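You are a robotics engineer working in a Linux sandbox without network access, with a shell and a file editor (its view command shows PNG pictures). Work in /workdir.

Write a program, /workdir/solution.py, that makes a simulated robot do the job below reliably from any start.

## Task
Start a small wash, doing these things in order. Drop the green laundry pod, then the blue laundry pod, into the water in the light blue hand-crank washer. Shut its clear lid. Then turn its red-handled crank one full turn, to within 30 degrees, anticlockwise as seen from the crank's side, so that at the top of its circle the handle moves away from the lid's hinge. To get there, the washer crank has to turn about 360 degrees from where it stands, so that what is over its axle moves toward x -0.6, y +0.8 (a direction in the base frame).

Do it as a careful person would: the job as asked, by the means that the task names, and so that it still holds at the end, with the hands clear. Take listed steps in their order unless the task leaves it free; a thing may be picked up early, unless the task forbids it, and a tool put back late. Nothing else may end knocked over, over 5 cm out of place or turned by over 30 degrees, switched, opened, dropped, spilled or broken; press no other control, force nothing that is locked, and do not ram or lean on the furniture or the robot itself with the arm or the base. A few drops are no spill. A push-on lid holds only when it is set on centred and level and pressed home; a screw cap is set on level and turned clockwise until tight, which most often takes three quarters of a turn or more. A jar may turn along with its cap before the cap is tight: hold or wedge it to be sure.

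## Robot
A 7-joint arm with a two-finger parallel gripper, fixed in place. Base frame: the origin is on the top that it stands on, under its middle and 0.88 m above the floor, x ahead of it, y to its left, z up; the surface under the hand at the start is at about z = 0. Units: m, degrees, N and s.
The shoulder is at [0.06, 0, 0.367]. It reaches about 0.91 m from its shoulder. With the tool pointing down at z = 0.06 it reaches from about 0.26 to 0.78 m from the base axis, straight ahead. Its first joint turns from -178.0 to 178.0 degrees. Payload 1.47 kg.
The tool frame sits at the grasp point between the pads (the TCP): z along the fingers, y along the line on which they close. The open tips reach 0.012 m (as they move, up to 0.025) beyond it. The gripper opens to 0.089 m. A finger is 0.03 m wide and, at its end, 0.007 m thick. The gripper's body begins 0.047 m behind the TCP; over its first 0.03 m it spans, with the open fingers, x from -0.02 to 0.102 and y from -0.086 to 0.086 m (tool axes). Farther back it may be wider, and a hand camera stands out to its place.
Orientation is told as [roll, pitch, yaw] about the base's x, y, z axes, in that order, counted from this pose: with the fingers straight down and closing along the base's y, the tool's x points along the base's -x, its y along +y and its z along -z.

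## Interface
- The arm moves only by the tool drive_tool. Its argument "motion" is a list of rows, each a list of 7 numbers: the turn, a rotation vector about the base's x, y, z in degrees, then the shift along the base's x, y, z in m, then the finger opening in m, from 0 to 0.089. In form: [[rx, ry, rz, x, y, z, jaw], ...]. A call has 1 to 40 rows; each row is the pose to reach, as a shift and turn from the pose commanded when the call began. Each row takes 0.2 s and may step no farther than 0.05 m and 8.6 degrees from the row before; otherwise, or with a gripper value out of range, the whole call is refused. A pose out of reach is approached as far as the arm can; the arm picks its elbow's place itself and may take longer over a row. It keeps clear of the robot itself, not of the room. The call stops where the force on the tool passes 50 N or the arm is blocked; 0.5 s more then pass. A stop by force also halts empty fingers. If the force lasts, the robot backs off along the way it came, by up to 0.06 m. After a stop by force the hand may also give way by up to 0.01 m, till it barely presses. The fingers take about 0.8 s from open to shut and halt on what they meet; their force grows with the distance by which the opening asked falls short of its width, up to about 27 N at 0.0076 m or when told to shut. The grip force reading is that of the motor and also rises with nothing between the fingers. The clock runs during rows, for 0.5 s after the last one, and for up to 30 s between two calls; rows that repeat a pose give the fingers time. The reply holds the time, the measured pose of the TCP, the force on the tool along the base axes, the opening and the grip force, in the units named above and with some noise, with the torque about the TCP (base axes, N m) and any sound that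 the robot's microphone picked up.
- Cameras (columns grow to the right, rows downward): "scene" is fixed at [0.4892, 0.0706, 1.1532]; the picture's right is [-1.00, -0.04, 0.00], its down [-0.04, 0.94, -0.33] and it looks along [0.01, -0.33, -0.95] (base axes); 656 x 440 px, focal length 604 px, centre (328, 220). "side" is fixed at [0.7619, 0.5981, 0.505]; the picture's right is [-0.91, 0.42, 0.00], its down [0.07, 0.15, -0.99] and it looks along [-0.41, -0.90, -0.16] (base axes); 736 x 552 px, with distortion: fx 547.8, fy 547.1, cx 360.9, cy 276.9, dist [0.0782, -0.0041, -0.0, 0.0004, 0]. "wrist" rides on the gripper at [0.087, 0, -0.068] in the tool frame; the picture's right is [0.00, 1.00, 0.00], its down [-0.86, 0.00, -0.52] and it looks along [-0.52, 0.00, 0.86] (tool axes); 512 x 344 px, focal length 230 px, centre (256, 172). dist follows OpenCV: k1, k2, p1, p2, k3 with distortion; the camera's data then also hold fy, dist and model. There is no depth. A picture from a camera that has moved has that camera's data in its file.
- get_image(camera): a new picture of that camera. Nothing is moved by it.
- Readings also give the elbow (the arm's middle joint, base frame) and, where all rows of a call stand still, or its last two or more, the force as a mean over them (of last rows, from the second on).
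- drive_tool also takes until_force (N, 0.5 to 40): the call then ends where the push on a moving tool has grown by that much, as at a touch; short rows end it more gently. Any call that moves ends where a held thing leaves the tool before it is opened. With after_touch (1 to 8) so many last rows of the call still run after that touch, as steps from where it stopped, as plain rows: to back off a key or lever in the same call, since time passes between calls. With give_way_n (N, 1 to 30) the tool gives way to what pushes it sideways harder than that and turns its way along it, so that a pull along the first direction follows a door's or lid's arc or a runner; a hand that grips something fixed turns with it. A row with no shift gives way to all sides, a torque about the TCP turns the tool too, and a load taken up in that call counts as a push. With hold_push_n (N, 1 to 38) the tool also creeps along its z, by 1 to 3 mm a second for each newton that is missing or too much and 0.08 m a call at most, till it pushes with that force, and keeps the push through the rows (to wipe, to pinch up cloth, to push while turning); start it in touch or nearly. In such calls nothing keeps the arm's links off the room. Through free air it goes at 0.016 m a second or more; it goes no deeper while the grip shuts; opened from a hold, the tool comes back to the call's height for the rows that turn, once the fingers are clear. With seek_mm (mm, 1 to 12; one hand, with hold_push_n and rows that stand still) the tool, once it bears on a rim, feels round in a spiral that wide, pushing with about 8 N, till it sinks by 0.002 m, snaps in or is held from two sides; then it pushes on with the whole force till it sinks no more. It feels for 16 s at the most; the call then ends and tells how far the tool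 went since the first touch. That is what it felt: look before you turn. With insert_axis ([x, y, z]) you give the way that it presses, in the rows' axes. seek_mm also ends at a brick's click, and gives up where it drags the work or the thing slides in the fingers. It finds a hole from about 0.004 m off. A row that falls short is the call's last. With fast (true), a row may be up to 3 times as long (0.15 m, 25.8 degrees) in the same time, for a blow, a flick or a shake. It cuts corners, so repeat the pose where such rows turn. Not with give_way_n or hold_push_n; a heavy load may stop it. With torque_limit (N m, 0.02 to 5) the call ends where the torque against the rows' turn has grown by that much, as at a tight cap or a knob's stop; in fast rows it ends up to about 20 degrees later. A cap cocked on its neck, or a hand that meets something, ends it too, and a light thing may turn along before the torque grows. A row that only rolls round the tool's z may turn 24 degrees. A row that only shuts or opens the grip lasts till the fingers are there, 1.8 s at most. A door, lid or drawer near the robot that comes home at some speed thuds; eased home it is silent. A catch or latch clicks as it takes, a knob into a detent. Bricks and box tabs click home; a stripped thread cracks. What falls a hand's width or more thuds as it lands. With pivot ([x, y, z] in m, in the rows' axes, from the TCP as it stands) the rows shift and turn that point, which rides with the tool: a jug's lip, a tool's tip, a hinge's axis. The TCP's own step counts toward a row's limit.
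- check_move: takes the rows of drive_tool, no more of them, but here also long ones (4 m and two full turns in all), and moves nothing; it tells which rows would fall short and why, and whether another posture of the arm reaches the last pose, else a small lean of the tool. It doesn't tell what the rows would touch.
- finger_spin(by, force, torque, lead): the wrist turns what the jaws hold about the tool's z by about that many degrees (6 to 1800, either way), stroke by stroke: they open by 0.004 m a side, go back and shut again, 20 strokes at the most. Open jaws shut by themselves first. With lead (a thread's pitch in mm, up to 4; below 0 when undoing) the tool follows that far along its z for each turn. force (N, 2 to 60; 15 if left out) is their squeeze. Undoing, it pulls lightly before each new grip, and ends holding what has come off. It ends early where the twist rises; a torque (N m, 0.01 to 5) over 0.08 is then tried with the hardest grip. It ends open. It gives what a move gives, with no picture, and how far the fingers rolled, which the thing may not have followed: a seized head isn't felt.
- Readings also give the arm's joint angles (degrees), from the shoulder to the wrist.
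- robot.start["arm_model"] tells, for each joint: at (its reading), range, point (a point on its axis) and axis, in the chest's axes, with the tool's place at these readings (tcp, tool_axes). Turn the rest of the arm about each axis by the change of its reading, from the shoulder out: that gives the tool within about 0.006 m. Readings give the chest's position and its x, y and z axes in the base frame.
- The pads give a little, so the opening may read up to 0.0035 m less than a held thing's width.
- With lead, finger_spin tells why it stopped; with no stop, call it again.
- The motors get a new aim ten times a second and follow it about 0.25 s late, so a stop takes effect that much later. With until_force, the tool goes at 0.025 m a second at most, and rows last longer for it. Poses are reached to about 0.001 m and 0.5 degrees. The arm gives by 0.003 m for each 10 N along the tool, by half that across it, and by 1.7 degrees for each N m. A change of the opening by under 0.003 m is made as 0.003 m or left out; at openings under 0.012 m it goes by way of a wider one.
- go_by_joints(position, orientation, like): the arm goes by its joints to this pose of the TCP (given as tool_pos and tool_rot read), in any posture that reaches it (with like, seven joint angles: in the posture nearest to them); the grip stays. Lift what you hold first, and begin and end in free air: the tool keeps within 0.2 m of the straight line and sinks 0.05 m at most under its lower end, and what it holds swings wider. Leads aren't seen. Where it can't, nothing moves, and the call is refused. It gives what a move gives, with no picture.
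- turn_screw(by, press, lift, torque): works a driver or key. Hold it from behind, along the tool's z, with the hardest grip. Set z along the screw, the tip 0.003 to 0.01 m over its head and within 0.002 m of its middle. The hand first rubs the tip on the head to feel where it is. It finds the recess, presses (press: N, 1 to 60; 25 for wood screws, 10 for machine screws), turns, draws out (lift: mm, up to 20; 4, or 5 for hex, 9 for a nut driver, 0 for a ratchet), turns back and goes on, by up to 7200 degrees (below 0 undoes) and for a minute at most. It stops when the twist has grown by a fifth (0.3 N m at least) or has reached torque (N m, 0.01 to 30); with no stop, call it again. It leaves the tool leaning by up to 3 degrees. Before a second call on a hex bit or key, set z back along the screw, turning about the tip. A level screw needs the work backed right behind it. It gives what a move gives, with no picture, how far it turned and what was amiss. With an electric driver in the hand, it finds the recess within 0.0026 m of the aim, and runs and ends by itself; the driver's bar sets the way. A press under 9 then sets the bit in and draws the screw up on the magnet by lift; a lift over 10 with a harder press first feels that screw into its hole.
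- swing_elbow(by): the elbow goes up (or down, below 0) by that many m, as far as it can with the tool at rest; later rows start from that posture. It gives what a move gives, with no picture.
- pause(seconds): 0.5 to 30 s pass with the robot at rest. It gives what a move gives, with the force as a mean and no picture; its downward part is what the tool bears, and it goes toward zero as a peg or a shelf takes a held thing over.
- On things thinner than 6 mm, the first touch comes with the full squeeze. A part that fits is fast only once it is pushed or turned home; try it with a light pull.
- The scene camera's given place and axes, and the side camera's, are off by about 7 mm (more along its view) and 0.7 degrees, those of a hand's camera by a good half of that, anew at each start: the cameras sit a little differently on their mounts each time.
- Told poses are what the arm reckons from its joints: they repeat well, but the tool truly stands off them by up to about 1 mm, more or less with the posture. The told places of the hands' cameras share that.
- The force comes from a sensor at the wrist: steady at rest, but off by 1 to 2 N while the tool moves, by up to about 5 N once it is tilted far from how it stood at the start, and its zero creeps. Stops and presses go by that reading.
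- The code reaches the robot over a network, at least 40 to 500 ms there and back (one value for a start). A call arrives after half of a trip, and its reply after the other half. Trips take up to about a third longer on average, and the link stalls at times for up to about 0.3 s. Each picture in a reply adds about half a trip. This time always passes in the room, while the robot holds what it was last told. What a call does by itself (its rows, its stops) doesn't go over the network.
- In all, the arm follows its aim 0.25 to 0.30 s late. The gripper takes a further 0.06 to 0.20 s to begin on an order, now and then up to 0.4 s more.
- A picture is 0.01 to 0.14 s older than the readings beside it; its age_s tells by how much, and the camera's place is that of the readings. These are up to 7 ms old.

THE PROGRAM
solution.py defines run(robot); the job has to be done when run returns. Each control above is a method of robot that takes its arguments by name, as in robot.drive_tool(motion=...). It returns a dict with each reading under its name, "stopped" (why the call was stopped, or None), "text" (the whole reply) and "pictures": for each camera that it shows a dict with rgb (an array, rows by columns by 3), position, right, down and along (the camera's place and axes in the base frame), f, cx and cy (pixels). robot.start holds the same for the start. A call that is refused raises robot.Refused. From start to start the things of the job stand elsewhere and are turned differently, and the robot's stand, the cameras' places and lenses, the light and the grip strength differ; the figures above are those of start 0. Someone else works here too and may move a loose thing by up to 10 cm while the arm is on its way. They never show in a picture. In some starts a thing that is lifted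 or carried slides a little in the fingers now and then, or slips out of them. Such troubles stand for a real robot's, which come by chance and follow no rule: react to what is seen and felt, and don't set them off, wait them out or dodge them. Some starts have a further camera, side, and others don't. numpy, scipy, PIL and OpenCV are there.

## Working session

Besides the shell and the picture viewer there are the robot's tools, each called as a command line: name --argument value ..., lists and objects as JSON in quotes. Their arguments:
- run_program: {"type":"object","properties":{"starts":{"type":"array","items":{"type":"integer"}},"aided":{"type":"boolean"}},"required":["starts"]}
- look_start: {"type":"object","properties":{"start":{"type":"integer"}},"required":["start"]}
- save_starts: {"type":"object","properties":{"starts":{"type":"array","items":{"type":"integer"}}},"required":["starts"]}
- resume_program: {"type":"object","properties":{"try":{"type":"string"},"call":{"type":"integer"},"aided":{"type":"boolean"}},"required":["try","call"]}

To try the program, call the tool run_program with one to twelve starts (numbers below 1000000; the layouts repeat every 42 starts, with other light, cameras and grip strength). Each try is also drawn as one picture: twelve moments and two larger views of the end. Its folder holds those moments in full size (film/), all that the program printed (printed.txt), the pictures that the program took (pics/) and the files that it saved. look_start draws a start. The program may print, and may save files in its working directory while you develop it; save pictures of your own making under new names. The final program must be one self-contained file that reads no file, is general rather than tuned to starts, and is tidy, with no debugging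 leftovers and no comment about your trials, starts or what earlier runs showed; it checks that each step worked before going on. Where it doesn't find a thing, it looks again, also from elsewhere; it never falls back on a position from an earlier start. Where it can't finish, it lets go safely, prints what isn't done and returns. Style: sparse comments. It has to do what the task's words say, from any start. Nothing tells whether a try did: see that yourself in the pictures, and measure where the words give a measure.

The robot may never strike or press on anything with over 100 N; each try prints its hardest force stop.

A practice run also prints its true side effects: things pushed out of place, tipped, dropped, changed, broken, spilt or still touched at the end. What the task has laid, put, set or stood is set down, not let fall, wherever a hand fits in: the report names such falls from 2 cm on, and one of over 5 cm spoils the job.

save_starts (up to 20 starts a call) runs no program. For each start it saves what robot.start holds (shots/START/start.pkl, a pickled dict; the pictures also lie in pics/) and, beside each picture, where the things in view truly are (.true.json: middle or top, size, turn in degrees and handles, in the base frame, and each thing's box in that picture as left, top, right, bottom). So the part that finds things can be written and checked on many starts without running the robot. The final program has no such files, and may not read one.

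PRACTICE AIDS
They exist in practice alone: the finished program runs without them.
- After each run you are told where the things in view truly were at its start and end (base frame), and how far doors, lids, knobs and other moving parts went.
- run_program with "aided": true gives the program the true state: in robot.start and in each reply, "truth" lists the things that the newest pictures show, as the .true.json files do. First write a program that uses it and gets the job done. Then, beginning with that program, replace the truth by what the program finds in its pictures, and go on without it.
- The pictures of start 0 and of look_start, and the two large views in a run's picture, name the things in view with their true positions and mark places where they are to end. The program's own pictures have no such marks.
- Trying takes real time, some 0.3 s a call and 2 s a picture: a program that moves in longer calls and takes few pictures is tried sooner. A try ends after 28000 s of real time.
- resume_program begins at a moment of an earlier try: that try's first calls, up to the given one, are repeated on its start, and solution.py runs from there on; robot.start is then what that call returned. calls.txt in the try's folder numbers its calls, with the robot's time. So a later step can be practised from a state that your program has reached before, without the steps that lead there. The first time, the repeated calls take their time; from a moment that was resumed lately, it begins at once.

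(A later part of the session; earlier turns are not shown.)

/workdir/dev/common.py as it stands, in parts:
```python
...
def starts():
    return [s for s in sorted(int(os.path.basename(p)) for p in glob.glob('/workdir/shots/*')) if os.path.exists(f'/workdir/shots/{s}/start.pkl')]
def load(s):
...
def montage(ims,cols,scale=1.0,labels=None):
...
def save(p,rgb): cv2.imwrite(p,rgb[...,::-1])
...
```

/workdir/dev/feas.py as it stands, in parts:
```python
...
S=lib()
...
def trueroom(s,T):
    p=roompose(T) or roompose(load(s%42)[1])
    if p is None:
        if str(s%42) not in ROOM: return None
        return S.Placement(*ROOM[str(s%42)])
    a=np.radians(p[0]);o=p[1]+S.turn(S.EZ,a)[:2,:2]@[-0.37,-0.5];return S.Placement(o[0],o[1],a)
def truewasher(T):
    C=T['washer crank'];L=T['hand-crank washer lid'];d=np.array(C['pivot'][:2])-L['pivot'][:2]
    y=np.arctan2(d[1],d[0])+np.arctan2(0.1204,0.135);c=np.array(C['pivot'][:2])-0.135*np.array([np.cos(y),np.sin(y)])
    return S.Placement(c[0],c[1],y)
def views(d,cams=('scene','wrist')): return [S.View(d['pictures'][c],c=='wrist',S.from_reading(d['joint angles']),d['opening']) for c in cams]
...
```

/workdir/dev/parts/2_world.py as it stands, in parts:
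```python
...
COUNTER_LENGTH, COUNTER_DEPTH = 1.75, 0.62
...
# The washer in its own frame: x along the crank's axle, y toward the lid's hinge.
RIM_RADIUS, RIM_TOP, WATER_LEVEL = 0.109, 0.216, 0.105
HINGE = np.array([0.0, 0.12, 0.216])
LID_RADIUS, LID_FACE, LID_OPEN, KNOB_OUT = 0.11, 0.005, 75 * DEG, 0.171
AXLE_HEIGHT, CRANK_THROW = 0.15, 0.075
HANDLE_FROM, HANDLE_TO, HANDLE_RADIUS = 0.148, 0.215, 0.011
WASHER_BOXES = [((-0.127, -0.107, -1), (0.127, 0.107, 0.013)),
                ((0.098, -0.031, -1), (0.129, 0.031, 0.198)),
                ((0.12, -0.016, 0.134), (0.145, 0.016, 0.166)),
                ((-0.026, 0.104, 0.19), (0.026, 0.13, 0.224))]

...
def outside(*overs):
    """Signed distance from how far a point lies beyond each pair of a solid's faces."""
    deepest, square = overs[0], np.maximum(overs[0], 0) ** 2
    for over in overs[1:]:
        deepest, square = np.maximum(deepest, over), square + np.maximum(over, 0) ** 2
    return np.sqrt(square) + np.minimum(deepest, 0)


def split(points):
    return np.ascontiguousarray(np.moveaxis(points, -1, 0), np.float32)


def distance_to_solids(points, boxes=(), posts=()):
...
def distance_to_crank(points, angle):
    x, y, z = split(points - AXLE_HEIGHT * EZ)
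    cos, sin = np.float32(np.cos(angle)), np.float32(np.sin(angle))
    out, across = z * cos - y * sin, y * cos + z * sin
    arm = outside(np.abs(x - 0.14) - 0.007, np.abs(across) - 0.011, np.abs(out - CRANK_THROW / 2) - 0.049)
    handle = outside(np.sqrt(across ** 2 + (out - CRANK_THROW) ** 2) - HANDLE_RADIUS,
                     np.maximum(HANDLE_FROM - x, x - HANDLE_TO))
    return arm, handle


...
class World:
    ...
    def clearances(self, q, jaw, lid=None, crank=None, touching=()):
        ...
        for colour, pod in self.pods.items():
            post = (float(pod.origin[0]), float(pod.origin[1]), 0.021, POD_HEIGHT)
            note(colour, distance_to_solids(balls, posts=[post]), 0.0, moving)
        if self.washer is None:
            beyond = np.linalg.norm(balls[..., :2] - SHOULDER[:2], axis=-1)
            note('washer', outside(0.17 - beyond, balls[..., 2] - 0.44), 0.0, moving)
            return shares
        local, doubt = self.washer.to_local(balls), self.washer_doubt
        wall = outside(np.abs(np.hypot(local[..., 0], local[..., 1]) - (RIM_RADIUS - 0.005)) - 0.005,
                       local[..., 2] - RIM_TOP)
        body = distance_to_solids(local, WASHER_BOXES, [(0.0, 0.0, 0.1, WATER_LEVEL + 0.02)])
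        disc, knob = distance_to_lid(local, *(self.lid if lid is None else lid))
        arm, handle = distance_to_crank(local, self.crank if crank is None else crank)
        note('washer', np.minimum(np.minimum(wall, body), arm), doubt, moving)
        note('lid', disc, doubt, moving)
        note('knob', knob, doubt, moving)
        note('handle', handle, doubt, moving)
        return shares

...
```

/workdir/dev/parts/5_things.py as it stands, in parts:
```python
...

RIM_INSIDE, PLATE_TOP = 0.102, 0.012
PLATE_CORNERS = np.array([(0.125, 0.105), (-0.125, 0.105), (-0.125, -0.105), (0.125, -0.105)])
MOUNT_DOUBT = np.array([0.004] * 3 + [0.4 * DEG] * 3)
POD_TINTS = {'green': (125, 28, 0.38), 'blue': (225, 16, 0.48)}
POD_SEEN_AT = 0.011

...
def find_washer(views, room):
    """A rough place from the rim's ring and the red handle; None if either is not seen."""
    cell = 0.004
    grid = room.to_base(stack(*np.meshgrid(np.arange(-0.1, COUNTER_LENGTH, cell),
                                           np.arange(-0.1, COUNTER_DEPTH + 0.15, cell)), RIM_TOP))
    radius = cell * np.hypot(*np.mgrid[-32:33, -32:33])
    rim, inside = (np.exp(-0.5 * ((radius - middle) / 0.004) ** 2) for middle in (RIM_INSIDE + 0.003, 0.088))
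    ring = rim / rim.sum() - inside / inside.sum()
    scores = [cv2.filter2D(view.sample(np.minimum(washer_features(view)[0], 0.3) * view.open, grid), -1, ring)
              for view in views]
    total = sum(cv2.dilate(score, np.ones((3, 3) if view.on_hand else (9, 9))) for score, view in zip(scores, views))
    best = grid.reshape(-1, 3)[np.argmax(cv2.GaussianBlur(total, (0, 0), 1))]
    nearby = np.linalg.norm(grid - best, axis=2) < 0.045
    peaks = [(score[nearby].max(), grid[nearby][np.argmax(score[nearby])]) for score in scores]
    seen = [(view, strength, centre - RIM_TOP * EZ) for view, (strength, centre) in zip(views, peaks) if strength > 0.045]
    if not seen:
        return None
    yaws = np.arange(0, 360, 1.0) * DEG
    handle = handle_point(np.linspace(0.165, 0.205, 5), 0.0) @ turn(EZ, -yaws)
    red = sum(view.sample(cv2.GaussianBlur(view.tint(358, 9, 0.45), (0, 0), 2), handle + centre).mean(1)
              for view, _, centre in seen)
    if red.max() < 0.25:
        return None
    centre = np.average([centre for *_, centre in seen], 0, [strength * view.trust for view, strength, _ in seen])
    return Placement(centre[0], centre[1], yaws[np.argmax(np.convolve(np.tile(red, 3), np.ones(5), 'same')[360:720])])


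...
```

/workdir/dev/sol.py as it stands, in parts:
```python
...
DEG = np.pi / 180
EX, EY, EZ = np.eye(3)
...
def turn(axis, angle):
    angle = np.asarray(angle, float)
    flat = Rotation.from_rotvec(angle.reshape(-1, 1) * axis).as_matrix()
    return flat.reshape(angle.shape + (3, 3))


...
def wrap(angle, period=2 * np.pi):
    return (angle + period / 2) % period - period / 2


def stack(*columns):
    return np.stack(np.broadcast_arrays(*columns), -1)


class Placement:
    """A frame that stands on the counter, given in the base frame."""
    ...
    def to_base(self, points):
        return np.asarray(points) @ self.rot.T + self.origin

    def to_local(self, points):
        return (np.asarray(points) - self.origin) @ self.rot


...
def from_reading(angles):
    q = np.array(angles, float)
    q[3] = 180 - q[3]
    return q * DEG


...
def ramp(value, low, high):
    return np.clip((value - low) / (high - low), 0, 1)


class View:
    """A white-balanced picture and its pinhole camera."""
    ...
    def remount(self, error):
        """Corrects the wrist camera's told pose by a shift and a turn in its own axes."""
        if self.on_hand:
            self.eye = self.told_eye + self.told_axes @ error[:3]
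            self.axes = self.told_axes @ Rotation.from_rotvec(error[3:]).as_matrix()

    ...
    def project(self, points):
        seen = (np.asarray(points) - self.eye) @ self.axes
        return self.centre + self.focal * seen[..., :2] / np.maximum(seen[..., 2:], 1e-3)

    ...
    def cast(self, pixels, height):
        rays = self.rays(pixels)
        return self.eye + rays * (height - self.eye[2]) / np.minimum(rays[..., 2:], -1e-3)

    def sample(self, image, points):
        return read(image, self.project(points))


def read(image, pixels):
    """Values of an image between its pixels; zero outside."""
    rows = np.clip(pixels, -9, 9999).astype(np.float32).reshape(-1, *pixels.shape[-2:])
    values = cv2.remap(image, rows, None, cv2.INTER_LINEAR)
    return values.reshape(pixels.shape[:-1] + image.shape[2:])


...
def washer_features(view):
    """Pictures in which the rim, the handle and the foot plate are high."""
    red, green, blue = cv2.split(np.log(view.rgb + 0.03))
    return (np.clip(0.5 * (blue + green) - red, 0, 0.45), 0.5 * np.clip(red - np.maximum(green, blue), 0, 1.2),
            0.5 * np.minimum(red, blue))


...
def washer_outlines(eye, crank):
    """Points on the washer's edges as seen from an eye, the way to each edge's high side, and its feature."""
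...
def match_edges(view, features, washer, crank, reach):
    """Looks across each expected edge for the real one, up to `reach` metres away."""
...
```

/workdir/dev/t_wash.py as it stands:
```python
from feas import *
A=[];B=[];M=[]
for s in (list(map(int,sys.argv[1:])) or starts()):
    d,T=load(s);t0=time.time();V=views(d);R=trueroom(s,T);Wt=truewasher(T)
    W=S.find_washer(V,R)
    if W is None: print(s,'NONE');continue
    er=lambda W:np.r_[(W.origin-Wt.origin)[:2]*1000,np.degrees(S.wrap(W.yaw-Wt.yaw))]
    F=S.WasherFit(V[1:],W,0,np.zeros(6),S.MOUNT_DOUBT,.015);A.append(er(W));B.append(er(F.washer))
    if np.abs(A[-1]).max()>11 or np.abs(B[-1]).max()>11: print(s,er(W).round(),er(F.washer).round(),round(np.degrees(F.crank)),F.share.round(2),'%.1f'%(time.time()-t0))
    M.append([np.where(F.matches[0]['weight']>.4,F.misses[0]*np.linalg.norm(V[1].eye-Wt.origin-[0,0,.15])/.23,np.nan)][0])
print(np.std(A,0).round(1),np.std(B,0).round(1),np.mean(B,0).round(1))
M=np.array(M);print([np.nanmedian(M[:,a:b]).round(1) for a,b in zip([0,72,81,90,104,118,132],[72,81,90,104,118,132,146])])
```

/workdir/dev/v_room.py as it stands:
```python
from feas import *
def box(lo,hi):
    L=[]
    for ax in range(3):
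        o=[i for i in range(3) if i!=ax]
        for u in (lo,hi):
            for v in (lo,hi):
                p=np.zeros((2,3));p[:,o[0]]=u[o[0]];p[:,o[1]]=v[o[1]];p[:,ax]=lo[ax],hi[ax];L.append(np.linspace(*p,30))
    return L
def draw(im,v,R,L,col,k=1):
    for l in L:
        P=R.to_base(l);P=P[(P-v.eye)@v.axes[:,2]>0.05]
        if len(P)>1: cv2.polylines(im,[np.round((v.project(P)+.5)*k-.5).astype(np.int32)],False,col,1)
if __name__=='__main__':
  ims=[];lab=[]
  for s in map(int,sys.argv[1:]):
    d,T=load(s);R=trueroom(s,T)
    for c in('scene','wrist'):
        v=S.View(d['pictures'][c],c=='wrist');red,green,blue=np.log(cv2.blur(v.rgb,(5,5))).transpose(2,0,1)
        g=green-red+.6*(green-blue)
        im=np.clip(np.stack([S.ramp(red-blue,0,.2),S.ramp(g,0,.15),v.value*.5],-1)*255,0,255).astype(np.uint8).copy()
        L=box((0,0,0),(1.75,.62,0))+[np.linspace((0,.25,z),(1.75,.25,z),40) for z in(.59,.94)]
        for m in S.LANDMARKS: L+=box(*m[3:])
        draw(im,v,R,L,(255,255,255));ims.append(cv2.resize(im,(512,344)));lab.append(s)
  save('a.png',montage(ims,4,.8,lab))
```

```bash
cd /workdir/dev; cat > dims2.py <<'E'
from v_room import *
from scipy.optimize import least_squares
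D=[];d,T=load(29);W=truewasher(T)
for run in('006','008'):
    P,c,X=pickle.load(open(f'../runs/{run}_start29/pics.pkl','rb'))
    for k,(n,pic,q,tr) in enumerate(P):
        if n!='wrist': continue
        t={x['name']:x for x in tr or []}
        if 'washer crank' not in t or 'hand-crank washer lid' not in t: continue
        Wt=truewasher(t)
        if np.linalg.norm(Wt.origin-W.origin)>.002 or abs(t['washer crank']['now'])>1: continue
        v=S.View(pic,True,S.from_reading(q),.089);D.append((v,S.washer_features(v),W));print(run,k,W.to_local(v.eye).round(2),t['hand-crank washer lid']['now'],end='; ')
def setp(p):
    S.RIM_INSIDE,S.RIM_TOP,S.PLATE_TOP=p[:3];S.PLATE_CORNERS=np.array([(p[3],p[4]),(p[5],p[4]),(p[5],p[6]),(p[3],p[6])]);S.HANDLE_RADIUS=p[7]
    for v,_,_ in D: v.remount(p[8:14]);v.centre=np.array([255.5,171.5])+p[14:16]*100
p=np.r_[.1077,.21,.01,.124,.1,-.124,-.1,.011,np.zeros(8)]
for it in range(4):
    setp(p);Ms=[S.match_edges(v,f,W,0.,.012 if it<2 else .004) for v,f,W in D]
    def res(p):
        setp(p);out=[p[8:14]/S.MOUNT_DOUBT,p[14:]*300]
        for (v,f,W),m in zip(D,Ms):
            P=W.to_base(S.washer_outlines(W.to_local(v.eye),0.)[0]);r=((v.project(P)-m['found'])*m['normal']).sum(1)
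            out.append(np.arcsinh(r/.7)*m['weight']*.4)
        return np.concatenate(out)
    p=least_squares(res,p,x_scale=.01,max_nfev=8).x;print(p.round(4),flush=True)
setp(p);ims=[]
def cyl(r,z): t=np.linspace(0,2*np.pi,80);return np.c_[r*np.cos(t),r*np.sin(t),0*t+z]
for v,f,W in [D[i] for i in np.linspace(0,len(D)-1,4).astype(int)]:
    im=cv2.resize(np.clip(v.rgb*280,0,255).astype(np.uint8),None,fx=3,fy=3,interpolation=cv2.INTER_CUBIC)
    L=[cyl(.112,.213)]+[l for b in S.WASHER_BOXES[1:] for l in box(np.maximum(b[0],[-1,-1,0]),b[1])]+box((.133,-.011,.139),(.147,.011,.236))+box((.148,-.011,.214),(.215,.011,.236))
    draw(im,v,W,L,(255,255,0),3);c=(v.project(W.to_base([0.07,0,.17]))*3).astype(int);x0=int(np.clip(c[0]-400,0,1536-800));y0=int(np.clip(c[1]-350,0,1032-700));ims.append(im[y0:y0+700,x0:x0+800])
save('a.png',montage(ims,2))
E
OMP_NUM_THREADS=1 python dims2.py
```

```text
006 0 [ 0.23 -0.32  0.52] 74.7; 006 1 [ 0.31 -0.23  0.23] 74.7; 006 2 [ 0.31 -0.23  0.14] 74.7; 006 3 [ 0.31 -0.23  0.09] 74.7; 006 4 [ 0.31 -0.23  0.1 ] 74.7; 006 5 [ 0.31 -0.23  0.23] 74.7; 006 7 [ 0.23 -0.32  0.42] 74.7; 006 8 [-0.   -0.12  0.4 ] 74.7; 006 9 [-0.   -0.12  0.32] 74.7; 006 10 [-0.   -0.12  0.32] 74.7; 006 11 [ 0.   -0.12  0.4 ] 74.7; 006 13 [ 0.05 -0.25  0.4 ] 74.7; 006 14 [ 0.17 -0.25  0.32] 74.7; 006 15 [ 0.17 -0.27  0.17] 74.7; 006 16 [ 0.34 -0.16  0.27] 74.7; 006 17 [ 0.38 -0.04  0.37] 74.7; 008 0 [-0.04  0.13  0.6 ] 74.7; 008 1 [-0.04  0.13  0.53] 74.7; 008 3 [-0.03 -0.08  0.35] -0.0; 008 5 [-0.03 -0.09  0.43] -0.0; 008 8 [ 0.29 -0.03  0.38] -0.0; 008 9 [ 0.27 -0.03  0.3 ] -0.0; 008 10 [ 0.27 -0.03  0.3 ] -0.0; 008 11 [ 0.27 -0.11  0.23] -0.0; [ 0.1085  0.2097  0.0122  0.1207  0.1    -0.1241 -0.099   0.0116 -0.0038
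  0.0023 -0.0076 -0.0081 -0.0051  0.0076 -0.0035 -0.0004]
[ 0.1088  0.21    0.0127  0.1208  0.1    -0.1245 -0.0992  0.0117 -0.004
  0.0025 -0.0083 -0.0075 -0.0048  0.0084 -0.0038 -0.0011]
[ 0.1088  0.21    0.0126  0.1208  0.1    -0.1246 -0.0993  0.0117 -0.004
  0.0025 -0.0083 -0.0075 -0.0048  0.0084 -0.0039 -0.0011]
[ 0.1088  0.21    0.0126  0.1208  0.1    -0.1246 -0.0993  0.0117 -0.004
  0.0025 -0.0083 -0.0075 -0.0048  0.0084 -0.0039 -0.0011]
```

View /workdir/dev/a.png

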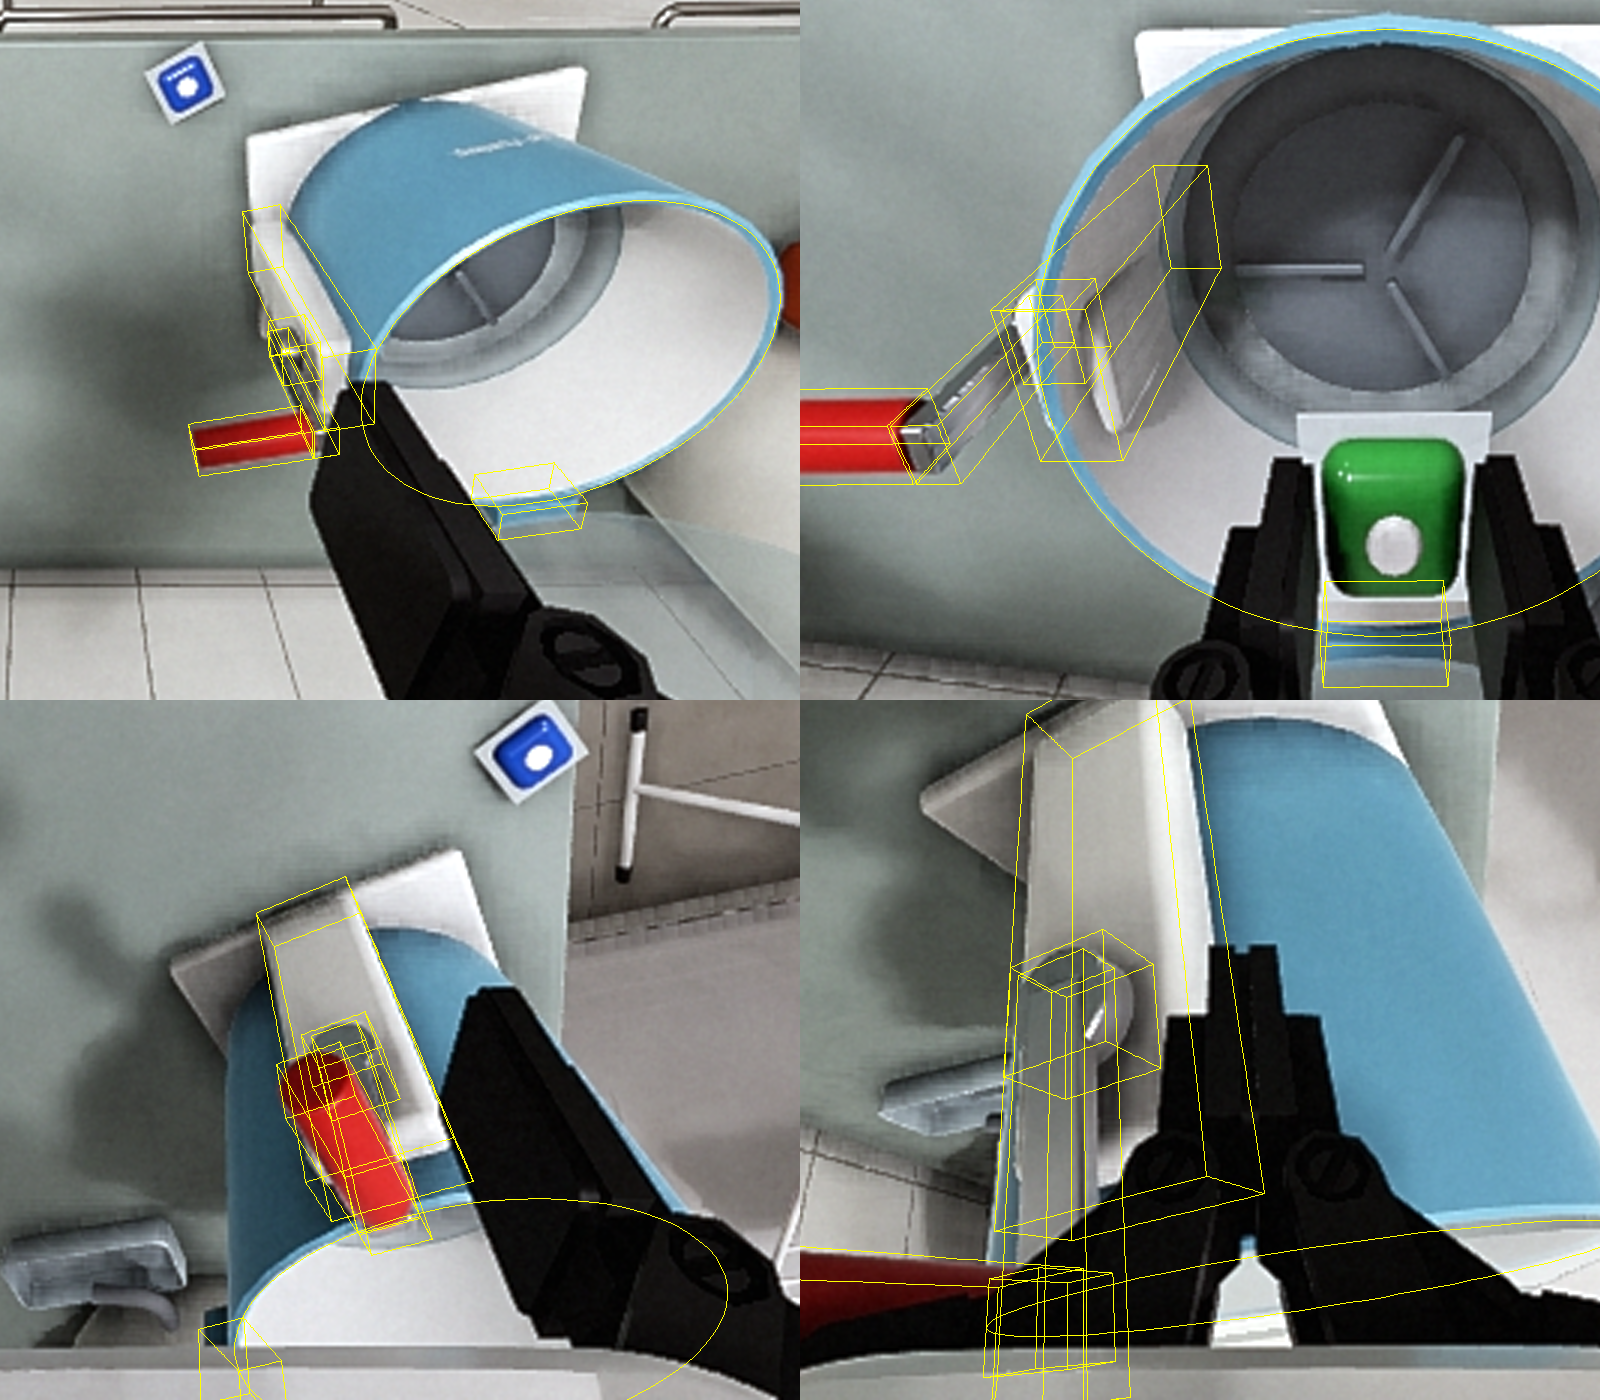

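```bash
cd /workdir/dev; python - <<'E'
p='parts/2_world.py';s=open(p).read()
s=s.replace("RIM_RADIUS, RIM_TOP, WATER_LEVEL = 0.109, 0.216, 0.105","RIM_INSIDE, RIM_RADIUS, RIM_TOP, WATER_LEVEL = 0.1083, 0.115, 0.21, 0.105")
s=s.replace("LID_RADIUS, LID_FACE, LID_OPEN, KNOB_OUT = 0.11,","LID_RADIUS, LID_FACE, LID_OPEN, KNOB_OUT = 0.116,")
s=s.replace("""WASHER_BOXES = [((-0.127, -0.107, -1), (0.127, 0.107, 0.013)),
                ((0.098, -0.031, -1), (0.129, 0.031, 0.198)),
                ((0.12, -0.016, 0.134), (0.145, 0.016, 0.166)),
                ((-0.026, 0.104, 0.19), (0.026, 0.13, 0.224))]""","""WASHER_BOXES = [((-0.125, -0.101, -1), (0.125, 0.101, 0.013)),
                ((0.095, -0.029, -1), (0.126, 0.029, 0.192)),
                ((0.12, -0.015, 0.135), (0.138, 0.015, 0.165)),
                ((-0.026, 0.108, 0.195), (0.026, 0.13, 0.224))]""")
s=s.replace("""        wall = outside(np.abs(np.hypot(local[..., 0], local[..., 1]) - (RIM_RADIUS - 0.005)) - 0.005,
                       local[..., 2] - RIM_TOP)
        body = distance_to_solids(local, WASHER_BOXES, [(0.0, 0.0, 0.1, WATER_LEVEL + 0.02)])""","""        x, y, z = split(local)
        wall = outside(np.abs(np.hypot(x, y) - (RIM_RADIUS - 0.006) + 0.09 * np.maximum(RIM_TOP - z, 0)) - 0.006,
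                       z - RIM_TOP - 0.002)
        body = distance_to_solids(local, WASHER_BOXES, [(0.0, 0.0, 0.09, WATER_LEVEL + 0.02)])""")
s=s.replace("np.abs(across) - 0.011, np.abs(out - CRANK_THROW / 2) - 0.049)","np.abs(across) - 0.01, np.abs(out - CRANK_THROW / 2) - 0.047)")
open(p,'w').write(s)
p='parts/5_things.py';s=open(p).read()
s=s.replace("RIM_INSIDE, PLATE_TOP = 0.102, 0.012\nPLATE_CORNERS = np.array([(0.125, 0.105), (-0.125, 0.105), (-0.125, -0.105), (0.125, -0.105)])","PLATE_TOP = 0.012\nPLATE_CORNERS = np.array([(0.123, 0.0995), (-0.124, 0.0995), (-0.124, -0.0995), (0.123, -0.0995)])")
s=s.replace("np.array([0.004] * 3 + [0.4 * DEG] * 3)","np.array([0.004, 0.004, 0.006] + [0.4 * DEG] * 3)")
s=s.replace("(RIM_INSIDE + 0.003, 0.088)","(RIM_INSIDE + 0.004, 0.096)").replace("np.mgrid[-32:33, -32:33]","np.mgrid[-33:34, -33:34]")
s+='''

def find_pods(view, colour, room):
    """Square patches of a pod's colour and size on the counter, the likeliest first."""
    tint = view.tint(*POD_TINTS[colour])
    count, labels, stats, centres = cv2.connectedComponentsWithStats((tint > 0.5).astype(np.uint8))
    side = np.linspace(-0.04, 0.04, 81)
    x, y = np.meshgrid(side, side)
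    pods = []
    for index in range(1, count):
        middle = view.cast(centres[index], POD_SEEN_AT)
        distance = np.linalg.norm(middle - view.eye)
        width = np.sqrt(stats[index, cv2.CC_STAT_AREA]) * distance / view.focal[0]
        if not (0.012 < width < 0.065 and over_counter(room, middle, 0.02)):
            continue
        patch = middle + stack(x, y, 0)
        blob = (view.sample(tint, patch) > 0.5) & (view.sample((labels == index).astype(np.float32), patch) > 0)
        if blob.sum() < 200:
            continue
        hull = cv2.convexHull(np.argwhere(blob)[:, ::-1].astype(np.int32))
        body = cv2.fillConvexPoly(np.zeros(blob.shape, np.uint8), hull, 1) > 0
        middle += [x[body].mean(), y[body].mean(), 0]
        lengths = 1e-3 * np.array(sorted(cv2.minAreaRect(hull)[1]))
        if lengths[0] < 0.018 or lengths[1] > 0.048:
            continue
        yaw, flange = pod_flange(view, middle)
        pod = Placement(middle[0], middle[1], yaw)
        pod.whole = view.sample(view.open, middle + stack(x, y, 0) * 0.45).min() > 0.5
        pod.likeness = min(flange, 0.3) / 0.3 - 40 * np.abs(lengths - 0.031).sum() + 0.5
        pods.append(pod)
    return sorted((pod for pod in pods if pod.likeness > 0.3), key=lambda pod: -pod.likeness)


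def pod_flange(view, middle):
    """The turn at which the pale film square fits round a pod, and how much it stands out."""
    yaws = np.arange(-45, 45, 1.5) * DEG
    sides = turn(EZ, -yaws[:, None] - np.arange(4) * np.pi / 2).reshape(-1, 3, 3)
    pale = np.log(view.rgb.min(2) + 0.03)
    along = np.linspace(-0.0175, 0.0175, 15)
    film, beyond = (view.sample(pale, middle + stack(out, along, -0.0025) @ sides) for out in (0.0178, 0.0228))
    contrast = np.clip(film - beyond, -0.6, 0.6).reshape(len(yaws), -1).mean(1)
    return np.angle(contrast @ np.exp(4j * yaws)) / 4, contrast.max()


def over_counter(room, points, slack):
    x, y, _ = np.moveaxis(room.to_local(points), -1, 0)
    return (x > -slack) & (x < COUNTER_LENGTH) & (y > 0) & (y < COUNTER_DEPTH + slack)
'''
open(p,'w').write(s)
E
OMP_NUM_THREADS=1 python t_wash.py
cat > t_pod.py <<'E'
from feas import *
E={True:[],False:[]};miss=0
for s in (list(map(int,sys.argv[1:])) or starts()):
    d,T=load(s);R=trueroom(s,T);P=np.array([p['centre'][:2] for p in T['pods']])
    for v in views(d):
        got=set()
        for c in('green','blue'):
            for k,p in enumerate(S.find_pods(v,c,R)):
                e=np.linalg.norm(P-p.origin[:2],axis=1);i=e.argmin()
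                if e[i]>.06: print(s,v.on_hand,c,'FALSE rank',k,R.to_local(p.origin).round(2),round(p.likeness,2))
                else: got.add(i);E[v.on_hand].append([*(p.origin[:2]-P[i])*1000,np.degrees(S.wrap(p.yaw-np.radians(T['pods'][i]['yaw']),np.pi/2)),p.likeness])
        for i in range(len(P)):
            if i not in got and v.sample(v.open,np.r_[P[i],.01]+np.array([[.02,.02,0],[-.02,.02,0],[.02,-.02,0],[-.02,-.02,0]])).min()>.5: print(s,v.on_hand,'missed',P[i],v.project(np.r_[P[i],.01]).round())
for k in E: e=np.array(E[k]);print(k,len(e),e.mean(0).round(1),e.std(0).round(1),np.percentile(np.abs(e),95,0).round(1),e[:,3].min())
E
OMP_NUM_THREADS=1 python t_pod.py
```

```text
9 [ -2. -13.  -1.] [  1. -15.  -1.] 2 [1.  1.  0.8] 0.4
15 [11. -3. -1.] [10. -5. -1.] 0 [1.   1.   0.93] 0.4
34 [ 4.  1. -1.] [11.  1. -1.] -1 [1.   0.86 1.  ] 0.3
35 [14. -3.  1.] [18. -3. -1.] -4 [0.93 0.94 1.  ] 0.3
46 [-12.   3.  -0.] [-7. -6. -1.] 1 [0.78 1.   0.95] 0.3
47 [ 5.  2. -0.] [12.  0. -1.] -2 [1. 1. 1.] 0.3
49 [ -8. -10.   0.] [ -0. -13.  -0.] -1 [0.86 1.   1.  ] 0.3
77 [ 5. -4. -0.] [12. -0. -0.] 0 [0.91 0.   0.92] 0.5
[4.8 5.  0.6] [4.7 4.3 0.6] [ 2.4 -1.9 -0.6]
[np.float64(0.4), np.float64(0.4), np.float64(0.4), np.float64(-1.3), np.float64(0.7), np.float64(0.2), np.float64(0.7)]
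0 False missed [ 0.336 -0.144] [413. 312.]
0 False missed [ 0.231 -0.2  ] [467. 285.]
0 True missed [ 0.336 -0.144] [191.  76.]
0 True missed [ 0.231 -0.2  ] [161.  29.]
1 True missed [ 0.217 -0.027] [293.  36.]
1 True missed [ 0.367 -0.144] [249.  95.]
2 True missed [ 0.22  -0.157] [271.  17.]
3 False missed [0.282 0.029] [431. 281.]
3 False missed [ 0.219 -0.059] [430. 230.]
4 False missed [ 0.426 -0.126] [387. 279.]
4 False missed [0.273 0.037] [332. 357.]
4 True missed [ 0.426 -0.126] [289. 125.]
4 True missed [0.273 0.037] [353.  70.]
5 False missed [ 0.275 -0.212] [349. 384.]
7 True missed [ 0.279 -0.112] [212.  50.]
7 True missed [0.374 0.123] [302.  89.]
9 False missed [ 0.339 -0.165] [378. 253.]
9 False missed [0.494 0.089] [367. 380.]
9 True missed [ 0.339 -0.165] [282.  81.]
9 True missed [0.494 0.089] [360. 133.]
10 False missed [ 0.362 -0.062] [310. 335.]
10 False missed [ 0.239 -0.071] [296. 382.]
10 True missed [ 0.362 -0.062] [186.  67.]
11 False missed [0.234 0.065] [281. 196.]
11 False missed [ 0.275 -0.204] [327. 331.]
11 True missed [0.234 0.065] [204.  26.]
11 True missed [ 0.275 -0.204] [104.  44.]
12 False missed [ 0.267 -0.095] [394. 342.]
13 False missed [ 0.364 -0.377] [322. 275.]
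13 False missed [ 0.225 -0.123] [380. 380.]
14 False missed [ 0.369 -0.084] [308. 376.]
14 True missed [ 0.339 -0.015] [235.  80.]
14 True missed [ 0.369 -0.084] [210.  92.]
15 False missed [0.549 0.005] [250. 372.]
15 True missed [0.549 0.005] [312. 169.]
16 False missed [0.369 0.08 ] [420. 343.]
16 False missed [0.284 0.015] [449. 302.]
16 True missed [0.369 0.08 ] [347.  84.]
16 True missed [0.284 0.015] [327.  47.]
17 False missed [ 0.192 -0.146] [186. 321.]
17 False missed [ 0.166 -0.389] [300. 368.]
18 False missed [ 0.189 -0.132] [180. 308.]
18 True missed [ 0.189 -0.132] [300.  69.]
18 True missed [ 0.125 -0.231] [266.  44.]
19 False missed [0.184 0.01 ] [207. 260.]
20 False missed [ 0.312 -0.012] [293. 245.]
20 False missed [ 0.256 -0.208] [198. 294.]
20 True missed [ 0.312 -0.012] [292.  74.]
21 False missed [-0.023 -0.164] [288. 382.]
21 True missed [-0.023 -0.164] [52. 65.]
22 False missed [0.369 0.05 ] [338. 291.]
22 True missed [0.369 0.05 ] [191.  90.]
22 True missed [ 0.339 -0.016] [166.  78.]
23 False missed [ 0.208 -0.022] [493. 332.]
23 False missed [0.498 0.044] [348. 301.]
23 True missed [ 0.208 -0.022] [162.  67.]
23 True missed [0.498 0.044] [199. 158.]
24 False missed [ 0.412 -0.034] [388. 300.]
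25 False missed [ 0.013 -0.238] [407. 336.]
25 True missed [ 0.146 -0.322] [242.  67.]
25 True missed [ 0.013 -0.238] [273.  11.]
26 False missed [0.445 0.011] [377. 311.]
26 False missed [ 0.356 -0.051] [407. 264.]
26 True missed [0.445 0.011] [217. 101.]
26 True missed [ 0.356 -0.051] [188.  65.]
27 False missed [ 0.391 -0.534] [304. 329.]
27 False missed [ 0.614 -0.488] [362. 385.]
27 True missed [ 0.391 -0.534] [198. 179.]
27 True missed [ 0.614 -0.488] [216. 223.]
29 False missed [0.277 0.078] [186. 275.]
29 False missed [0.5   0.091] [282. 216.]
29 True missed [0.5   0.091] [235. 128.]
30 True missed [ 0.164 -0.335] [251.  27.]
31 False missed [ 0.039 -0.26 ] [275. 306.]
32 False missed [ 0.079 -0.247] [382. 272.]
32 False missed [ 0.17 -0.18] [370. 315.]
32 True missed [ 0.17 -0.18] [307.  49.]
33 False missed [0.379 0.11 ] [333. 222.]
33 True missed [ 0.201 -0.03 ] [112.  83.]
33 True missed [0.379 0.11 ] [176. 144.]
34 False missed [0.54  0.075] [277. 314.]
34 True missed [0.54  0.075] [300. 148.]
35 False missed [ 0.427 -0.163] [379. 292.]
35 False missed [ 0.218 -0.214] [444. 357.]
35 True missed [ 0.427 -0.163] [266. 134.]
35 True missed [ 0.218 -0.214] [248.  56.]
36 True missed [ 0.266 -0.096] [280.  41.]
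37 False missed [ 0.22  -0.002] [390. 240.]
38 False missed [0.296 0.082] [426. 296.]
38 False missed [ 0.348 -0.033] [375. 268.]
38 True missed [0.296 0.082] [355.  47.]
38 True missed [ 0.348 -0.033] [308.  70.]
39 False missed [0.253 0.037] [473. 346.]
39 True missed [ 0.395 -0.198] [97. 65.]
42 True missed [ 0.336 -0.144] [191.  76.]
42 True missed [ 0.231 -0.2  ] [161.  29.]
43 False missed [ 0.217 -0.027] [255. 344.]
43 False missed [ 0.367 -0.144] [353. 357.]
43 True missed [ 0.367 -0.144] [106.  56.]
44 False missed [ 0.332 -0.124] [414. 313.]
44 True missed [ 0.332 -0.124] [186.  76.]
44 True missed [ 0.22  -0.157] [166.  29.]
45 False missed [0.282 0.029] [433. 274.]
45 False missed [ 0.219 -0.059] [430. 224.]
45 True missed [0.282 0.029] [249.  54.]
45 True missed [ 0.219 -0.059] [211.  25.]
46 False missed [ 0.426 -0.126] [390. 213.]
46 False missed [0.273 0.037] [431. 318.]
46 True missed [ 0.426 -0.126] [149. 114.]
46 True missed [0.273 0.037] [198.  55.]
47 False missed [0.215 0.044] [380. 320.]
49 False missed [ 0.279 -0.112] [410. 228.]
49 False missed [0.374 0.123] [381. 352.]
51 False missed [ 0.339 -0.165] [375. 257.]
51 False missed [0.494 0.089] [312. 379.]
51 True missed [ 0.339 -0.165] [294.  95.]
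51 True missed [0.494 0.089] [370. 145.]
52 False missed [ 0.362 -0.062] [374. 336.]
52 False missed [ 0.239 -0.071] [395. 382.]
52 True missed [ 0.362 -0.062] [271.  65.]
53 False missed [0.234 0.065] [280. 222.]
53 True missed [0.234 0.065] [292.  30.]
53 True missed [ 0.275 -0.204] [182.  49.]
54 False missed [0.247 0.026] [501. 309.]
54 False missed [ 0.267 -0.095] [470. 254.]
54 True missed [0.247 0.026] [290.  41.]
54 True missed [ 0.267 -0.095] [243.  50.]
55 False missed [ 0.364 -0.377] [277. 273.]
55 False missed [ 0.225 -0.123] [178. 367.]
55 True missed [ 0.364 -0.377] [164.  68.]
56 False missed [ 0.339 -0.015] [251. 377.]
56 False missed [ 0.369 -0.084] [288. 378.]
56 True missed [ 0.339 -0.015] [318. 101.]
56 True missed [ 0.369 -0.084] [295. 111.]
57 False missed [ 0.285 -0.021] [367. 386.]
57 False missed [0.549 0.005] [254. 362.]
57 True missed [0.549 0.005] [310. 138.]
58 False missed [0.369 0.08 ] [407. 377.]
58 False missed [0.284 0.015] [461. 361.]
58 True missed [0.369 0.08 ] [327.  32.]
59 False missed [ 0.192 -0.146] [415. 385.]
60 False missed [ 0.189 -0.132] [245. 352.]
60 False missed [ 0.125 -0.231] [291. 380.]
61 False missed [0.184 0.01 ] [415. 347.]
62 False missed [ 0.312 -0.012] [278. 329.]
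62 False missed [ 0.256 -0.208] [384. 349.]
62 True missed [ 0.312 -0.012] [197.  47.]
62 True missed [ 0.256 -0.208] [114.  21.]
64 False missed [0.369 0.05 ] [376. 377.]
64 False missed [ 0.339 -0.016] [399. 346.]
64 True missed [0.369 0.05 ] [277.  43.]
64 True missed [ 0.339 -0.016] [250.  29.]
65 False missed [ 0.208 -0.022] [311. 381.]
65 False missed [0.498 0.044] [314. 264.]
65 True missed [ 0.208 -0.022] [320.  51.]
65 True missed [0.498 0.044] [327. 146.]
66 False missed [ 0.23 -0.21] [448. 137.]
66 False missed [ 0.412 -0.034] [389. 241.]
67 True missed [ 0.146 -0.322] [246.  76.]
67 True missed [ 0.013 -0.238] [278.  20.]
68 False missed [0.445 0.011] [380. 387.]
68 False missed [ 0.356 -0.051] [428. 366.]
68 True missed [0.445 0.011] [248. 117.]
68 True missed [ 0.356 -0.051] [225.  85.]
69 False missed [ 0.391 -0.534] [393. 394.]
69 False missed [ 0.614 -0.488] [500. 364.]
69 True missed [ 0.391 -0.534] [103.  97.]
69 True missed [ 0.614 -0.488] [138. 161.]
71 False missed [0.5   0.091] [295. 183.]
71 True missed [0.277 0.078] [327.  35.]
71 True missed [0.5   0.091] [319. 122.]
72 False missed [ 0.164 -0.335] [381. 229.]
72 False missed [ 0.118 -0.199] [450. 225.]
72 True missed [ 0.164 -0.335] [240.  77.]
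72 True missed [ 0.118 -0.199] [289.  59.]
73 False missed [ 0.039 -0.259] [378. 246.]
74 False missed [ 0.079 -0.247] [262. 348.]
74 True missed [ 0.17 -0.18] [299.  24.]
75 False missed [ 0.201 -0.03 ] [352. 378.]
75 False missed [0.379 0.11 ] [358. 272.]
75 True missed [0.379 0.11 ] [190. 119.]
76 False missed [0.54  0.075] [255. 293.]
76 False missed [ 0.255 -0.15 ] [378. 356.]
76 True missed [0.54  0.075] [197. 128.]
77 False missed [ 0.427 -0.163] [396. 228.]
77 False missed [ 0.218 -0.214] [493. 219.]
77 True missed [ 0.427 -0.163] [101. 103.]
78 False missed [-0.025 -0.145] [146. 373.]
79 False missed [ 0.22  -0.002] [286. 226.]
79 True missed [ 0.22  -0.002] [149.  39.]
80 False missed [0.296 0.082] [238. 175.]
80 False missed [ 0.348 -0.033] [275. 223.]
81 False missed [ 0.395 -0.198] [338. 377.]
81 True missed [ 0.395 -0.198] [127.  77.]
82 False missed [ 0.242 -0.051] [315. 339.]
82 False missed [ 0.197 -0.223] [393. 381.]
82 True missed [ 0.242 -0.051] [172.  15.]
91 True missed [ 0.279 -0.112] [165.  27.]
91 True missed [0.374 0.123] [260.  70.]
95 True missed [0.234 0.065] [236.  44.]
95 True missed [ 0.275 -0.204] [141.  60.]
True 28 [1.6 1.3 1.6 0.4] [ 5.1  6.2 13.6  0.1] [10.  12.6 41.5  0.6] 0.3081584492325783
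False 30 [ 6.4 -1.7  0.   0.5] [9.1 9.9 9.4 0.1] [18.9 19.2 16.2  0.7] 0.3056173661351203
```

```bash
cd /workdir/dev; cat > v_pod.py <<'E'
from feas import *
ims=[];side=np.linspace(-.04,.04,81);x,y=np.meshgrid(side,side)
def add(v,p):
    c=np.r_[p['centre'][:2],.009];G=c+S.stack(x,y,0)@S.turn(S.EZ,np.radians(p['yaw'])).T
    if v.sample(v.open,G).mean()<.8: return
    im=np.clip(v.sample(v.rgb,G)*280,0,255).astype(np.uint8);t=np.maximum(v.tint(*S.POD_TINTS['green']),v.tint(*S.POD_TINTS['blue']))
    ims.append(np.vstack([im,np.repeat((v.sample(t,G)*255).astype(np.uint8)[...,None],3,2)]))
for s in (0,1,4,9,16,21,27,33,35,46,67):
    d,T=load(s)
    for v in views(d):
        for p in T['pods']: add(v,p)
d,T=load(29);P,c,X=pickle.load(open('../runs/006_start29/pics.pkl','rb'))
for k in(0,1,2,7,16):
    v=S.View(P[k][1],True,S.from_reading(P[k][2]),.089);v.remount(np.array([-.004,.0025,-.0083,-.0075,-.0048,.0084]))
    for p in T['pods']: add(v,p)
save('a.png',montage(ims,16,1.25))
E
OMP_NUM_THREADS=1 python v_pod.py
```

```text
(no output)
```

View /workdir/dev/a.png

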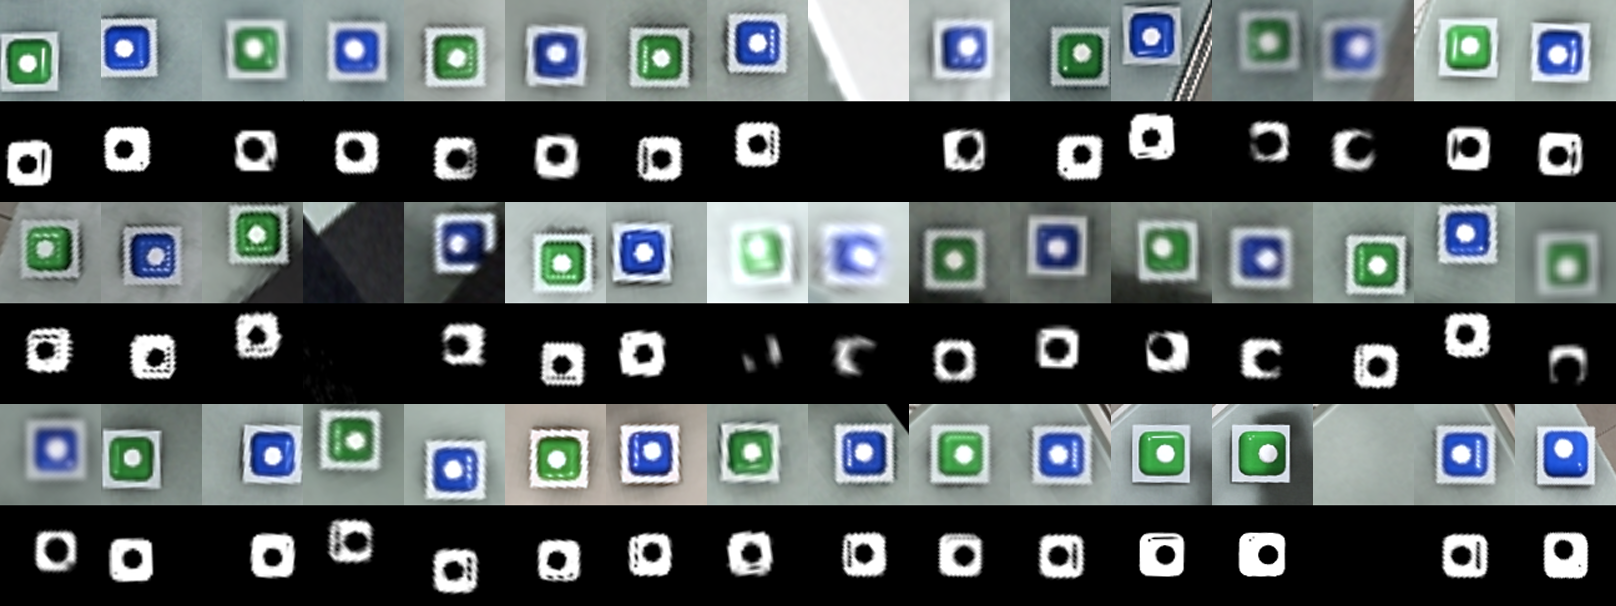

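```bash
cd /workdir/dev; python - <<'E'
p='parts/5_things.py';s=open(p).read()
s=s.replace("POD_TINTS = {'green': (125, 28, 0.38), 'blue': (225, 16, 0.48)}\nPOD_SEEN_AT = 0.011","POD_TINTS = {'green': (125, 28, 0.3), 'blue': (226, 17, 0.36)}\nFILM_HEIGHT = 0.0085")
a=s.index("def find_pods");b=s.index("def over_counter")
s=s[:a]+'''def find_pods(view, colour, room, floor=0.0):
    """Places on the counter that show a pod of a colour, the likeliest first."""
    cell = 0.002
    grid = room.to_base(stack(*np.meshgrid(np.arange(-0.05, COUNTER_LENGTH, cell),
                                           np.arange(-0.05, COUNTER_DEPTH + 0.08, cell)), floor + FILM_HEIGHT))
    radius = cell * np.hypot(*np.mgrid[-17:18, -17:18])
    body, around = (radius > 0.007) & (radius < 0.017), (radius > 0.027) & (radius < 0.034)
    tint = view.tint(*POD_TINTS[colour])
    score = cv2.filter2D(view.sample(tint, grid), -1, body / body.sum() - 1.5 * around / around.sum())
    score = cv2.GaussianBlur(score, (0, 0), 1)
    peaks = np.argwhere((score > 0.22) & (score == cv2.dilate(score, np.ones((21, 21)))))
    pods = [fit_pod(view, tint, grid[row, column]) for row, column in peaks[:12]]
    pods = [pod for pod in pods if pod.likeness > 0.35 and over_counter(room, pod.origin, 0.03)]
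    return sorted(pods, key=lambda pod: -pod.likeness)


def fit_pod(view, tint, middle):
    """Fits the coloured square and the pale film round it."""
    pale = np.log(view.rgb.min(2) + 0.05)
    along = np.linspace(-1, 1, 9)
    yaw = 0.0
    for reach, swing in ((0.005, 45 * DEG), (0.0012, 9 * DEG)):
        x, y, yaws = np.meshgrid(*[np.linspace(-reach, reach, 7)] * 2, yaw + np.linspace(-swing, swing, 19))
        centres = (middle + stack(x, y, 0)).reshape(-1, 1, 3)
        sides = turn(EZ, -yaws.reshape(-1, 1) - np.arange(4) * np.pi / 2)

        def ring(image, out, length):
            return view.sample(image, centres + (stack(out, length * along, 0) @ sides).reshape(len(centres), -1, 3))

        film = ring(pale, 0.0205, 0.02)
        inner = np.clip(film - ring(pale, 0.015, 0.013), -0.8, 0.8).mean(1)
        outer = np.clip(film - ring(pale, 0.0255, 0.02), -0.3, 0.3).mean(1)
        colour = ring(tint, 0.0135, 0.013).mean(1) - ring(tint, 0.023, 0.02).mean(1)
        best = np.argmax(0.5 * inner + 2 * outer + 0.5 * colour)
        middle, yaw = centres[best, 0], yaws.flat[best]
    pod = Placement(middle[0], middle[1], yaw)
    pod.likeness = colour[best] * (0.3 + 0.7 * ramp(outer[best], 0.0, 0.1))
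    pod.whole = ring(view.open, 0.019, 0.019)[best].min() > 0.5
    return pod


'''+s[b:]
open(p,'w').write(s)
s=open('t_pod.py').read().replace("print(s,v.on_hand,'missed',P[i],v.project(np.r_[P[i],.01]).round())","print(s,'W' if v.on_hand else 's','missed',end='; ')")
open('t_pod.py','w').write(s)
E
time OMP_NUM_THREADS=1 python t_pod.py | cut -c1-1500 | head -30
```

```text
4 W missed; 18 False green FALSE rank 1 [1.38 0.05 0.  ] 0.54
18 False green FALSE rank 2 [1.1  0.01 0.  ] 0.48
18 False green FALSE rank 3 [1.37 0.14 0.  ] 0.43
21 W missed; 27 False green FALSE rank 1 [0.19 0.5  0.  ] 0.41
27 False green FALSE rank 2 [0.19 0.52 0.  ] 0.39
27 W missed; 51 W missed; 69 False blue FALSE rank 1 [1.38 0.4  0.  ] 0.36
69 W missed; 78 s missed; 79 False green FALSE rank 0 [0.14 0.49 0.  ] 0.59
79 False green FALSE rank 2 [0.19 0.5  0.  ] 0.39
80 s missed; 81 False green FALSE rank 1 [1.47 0.02 0.  ] 0.43
True 127 [ 0.2  0.4 -0.2  0.9] [4.9 4.4 1.6 0.1] [9.6 8.3 3.  1. ] 0.3645833432674408
False 150 [-1.  -1.7 -0.2  1. ] [10.1 10.6  1.8  0.1] [19.6 21.9  4.   1. ] 0.5423133373260498
real	0m35.597s
user	0m34.073s
sys	0m2.024s
```

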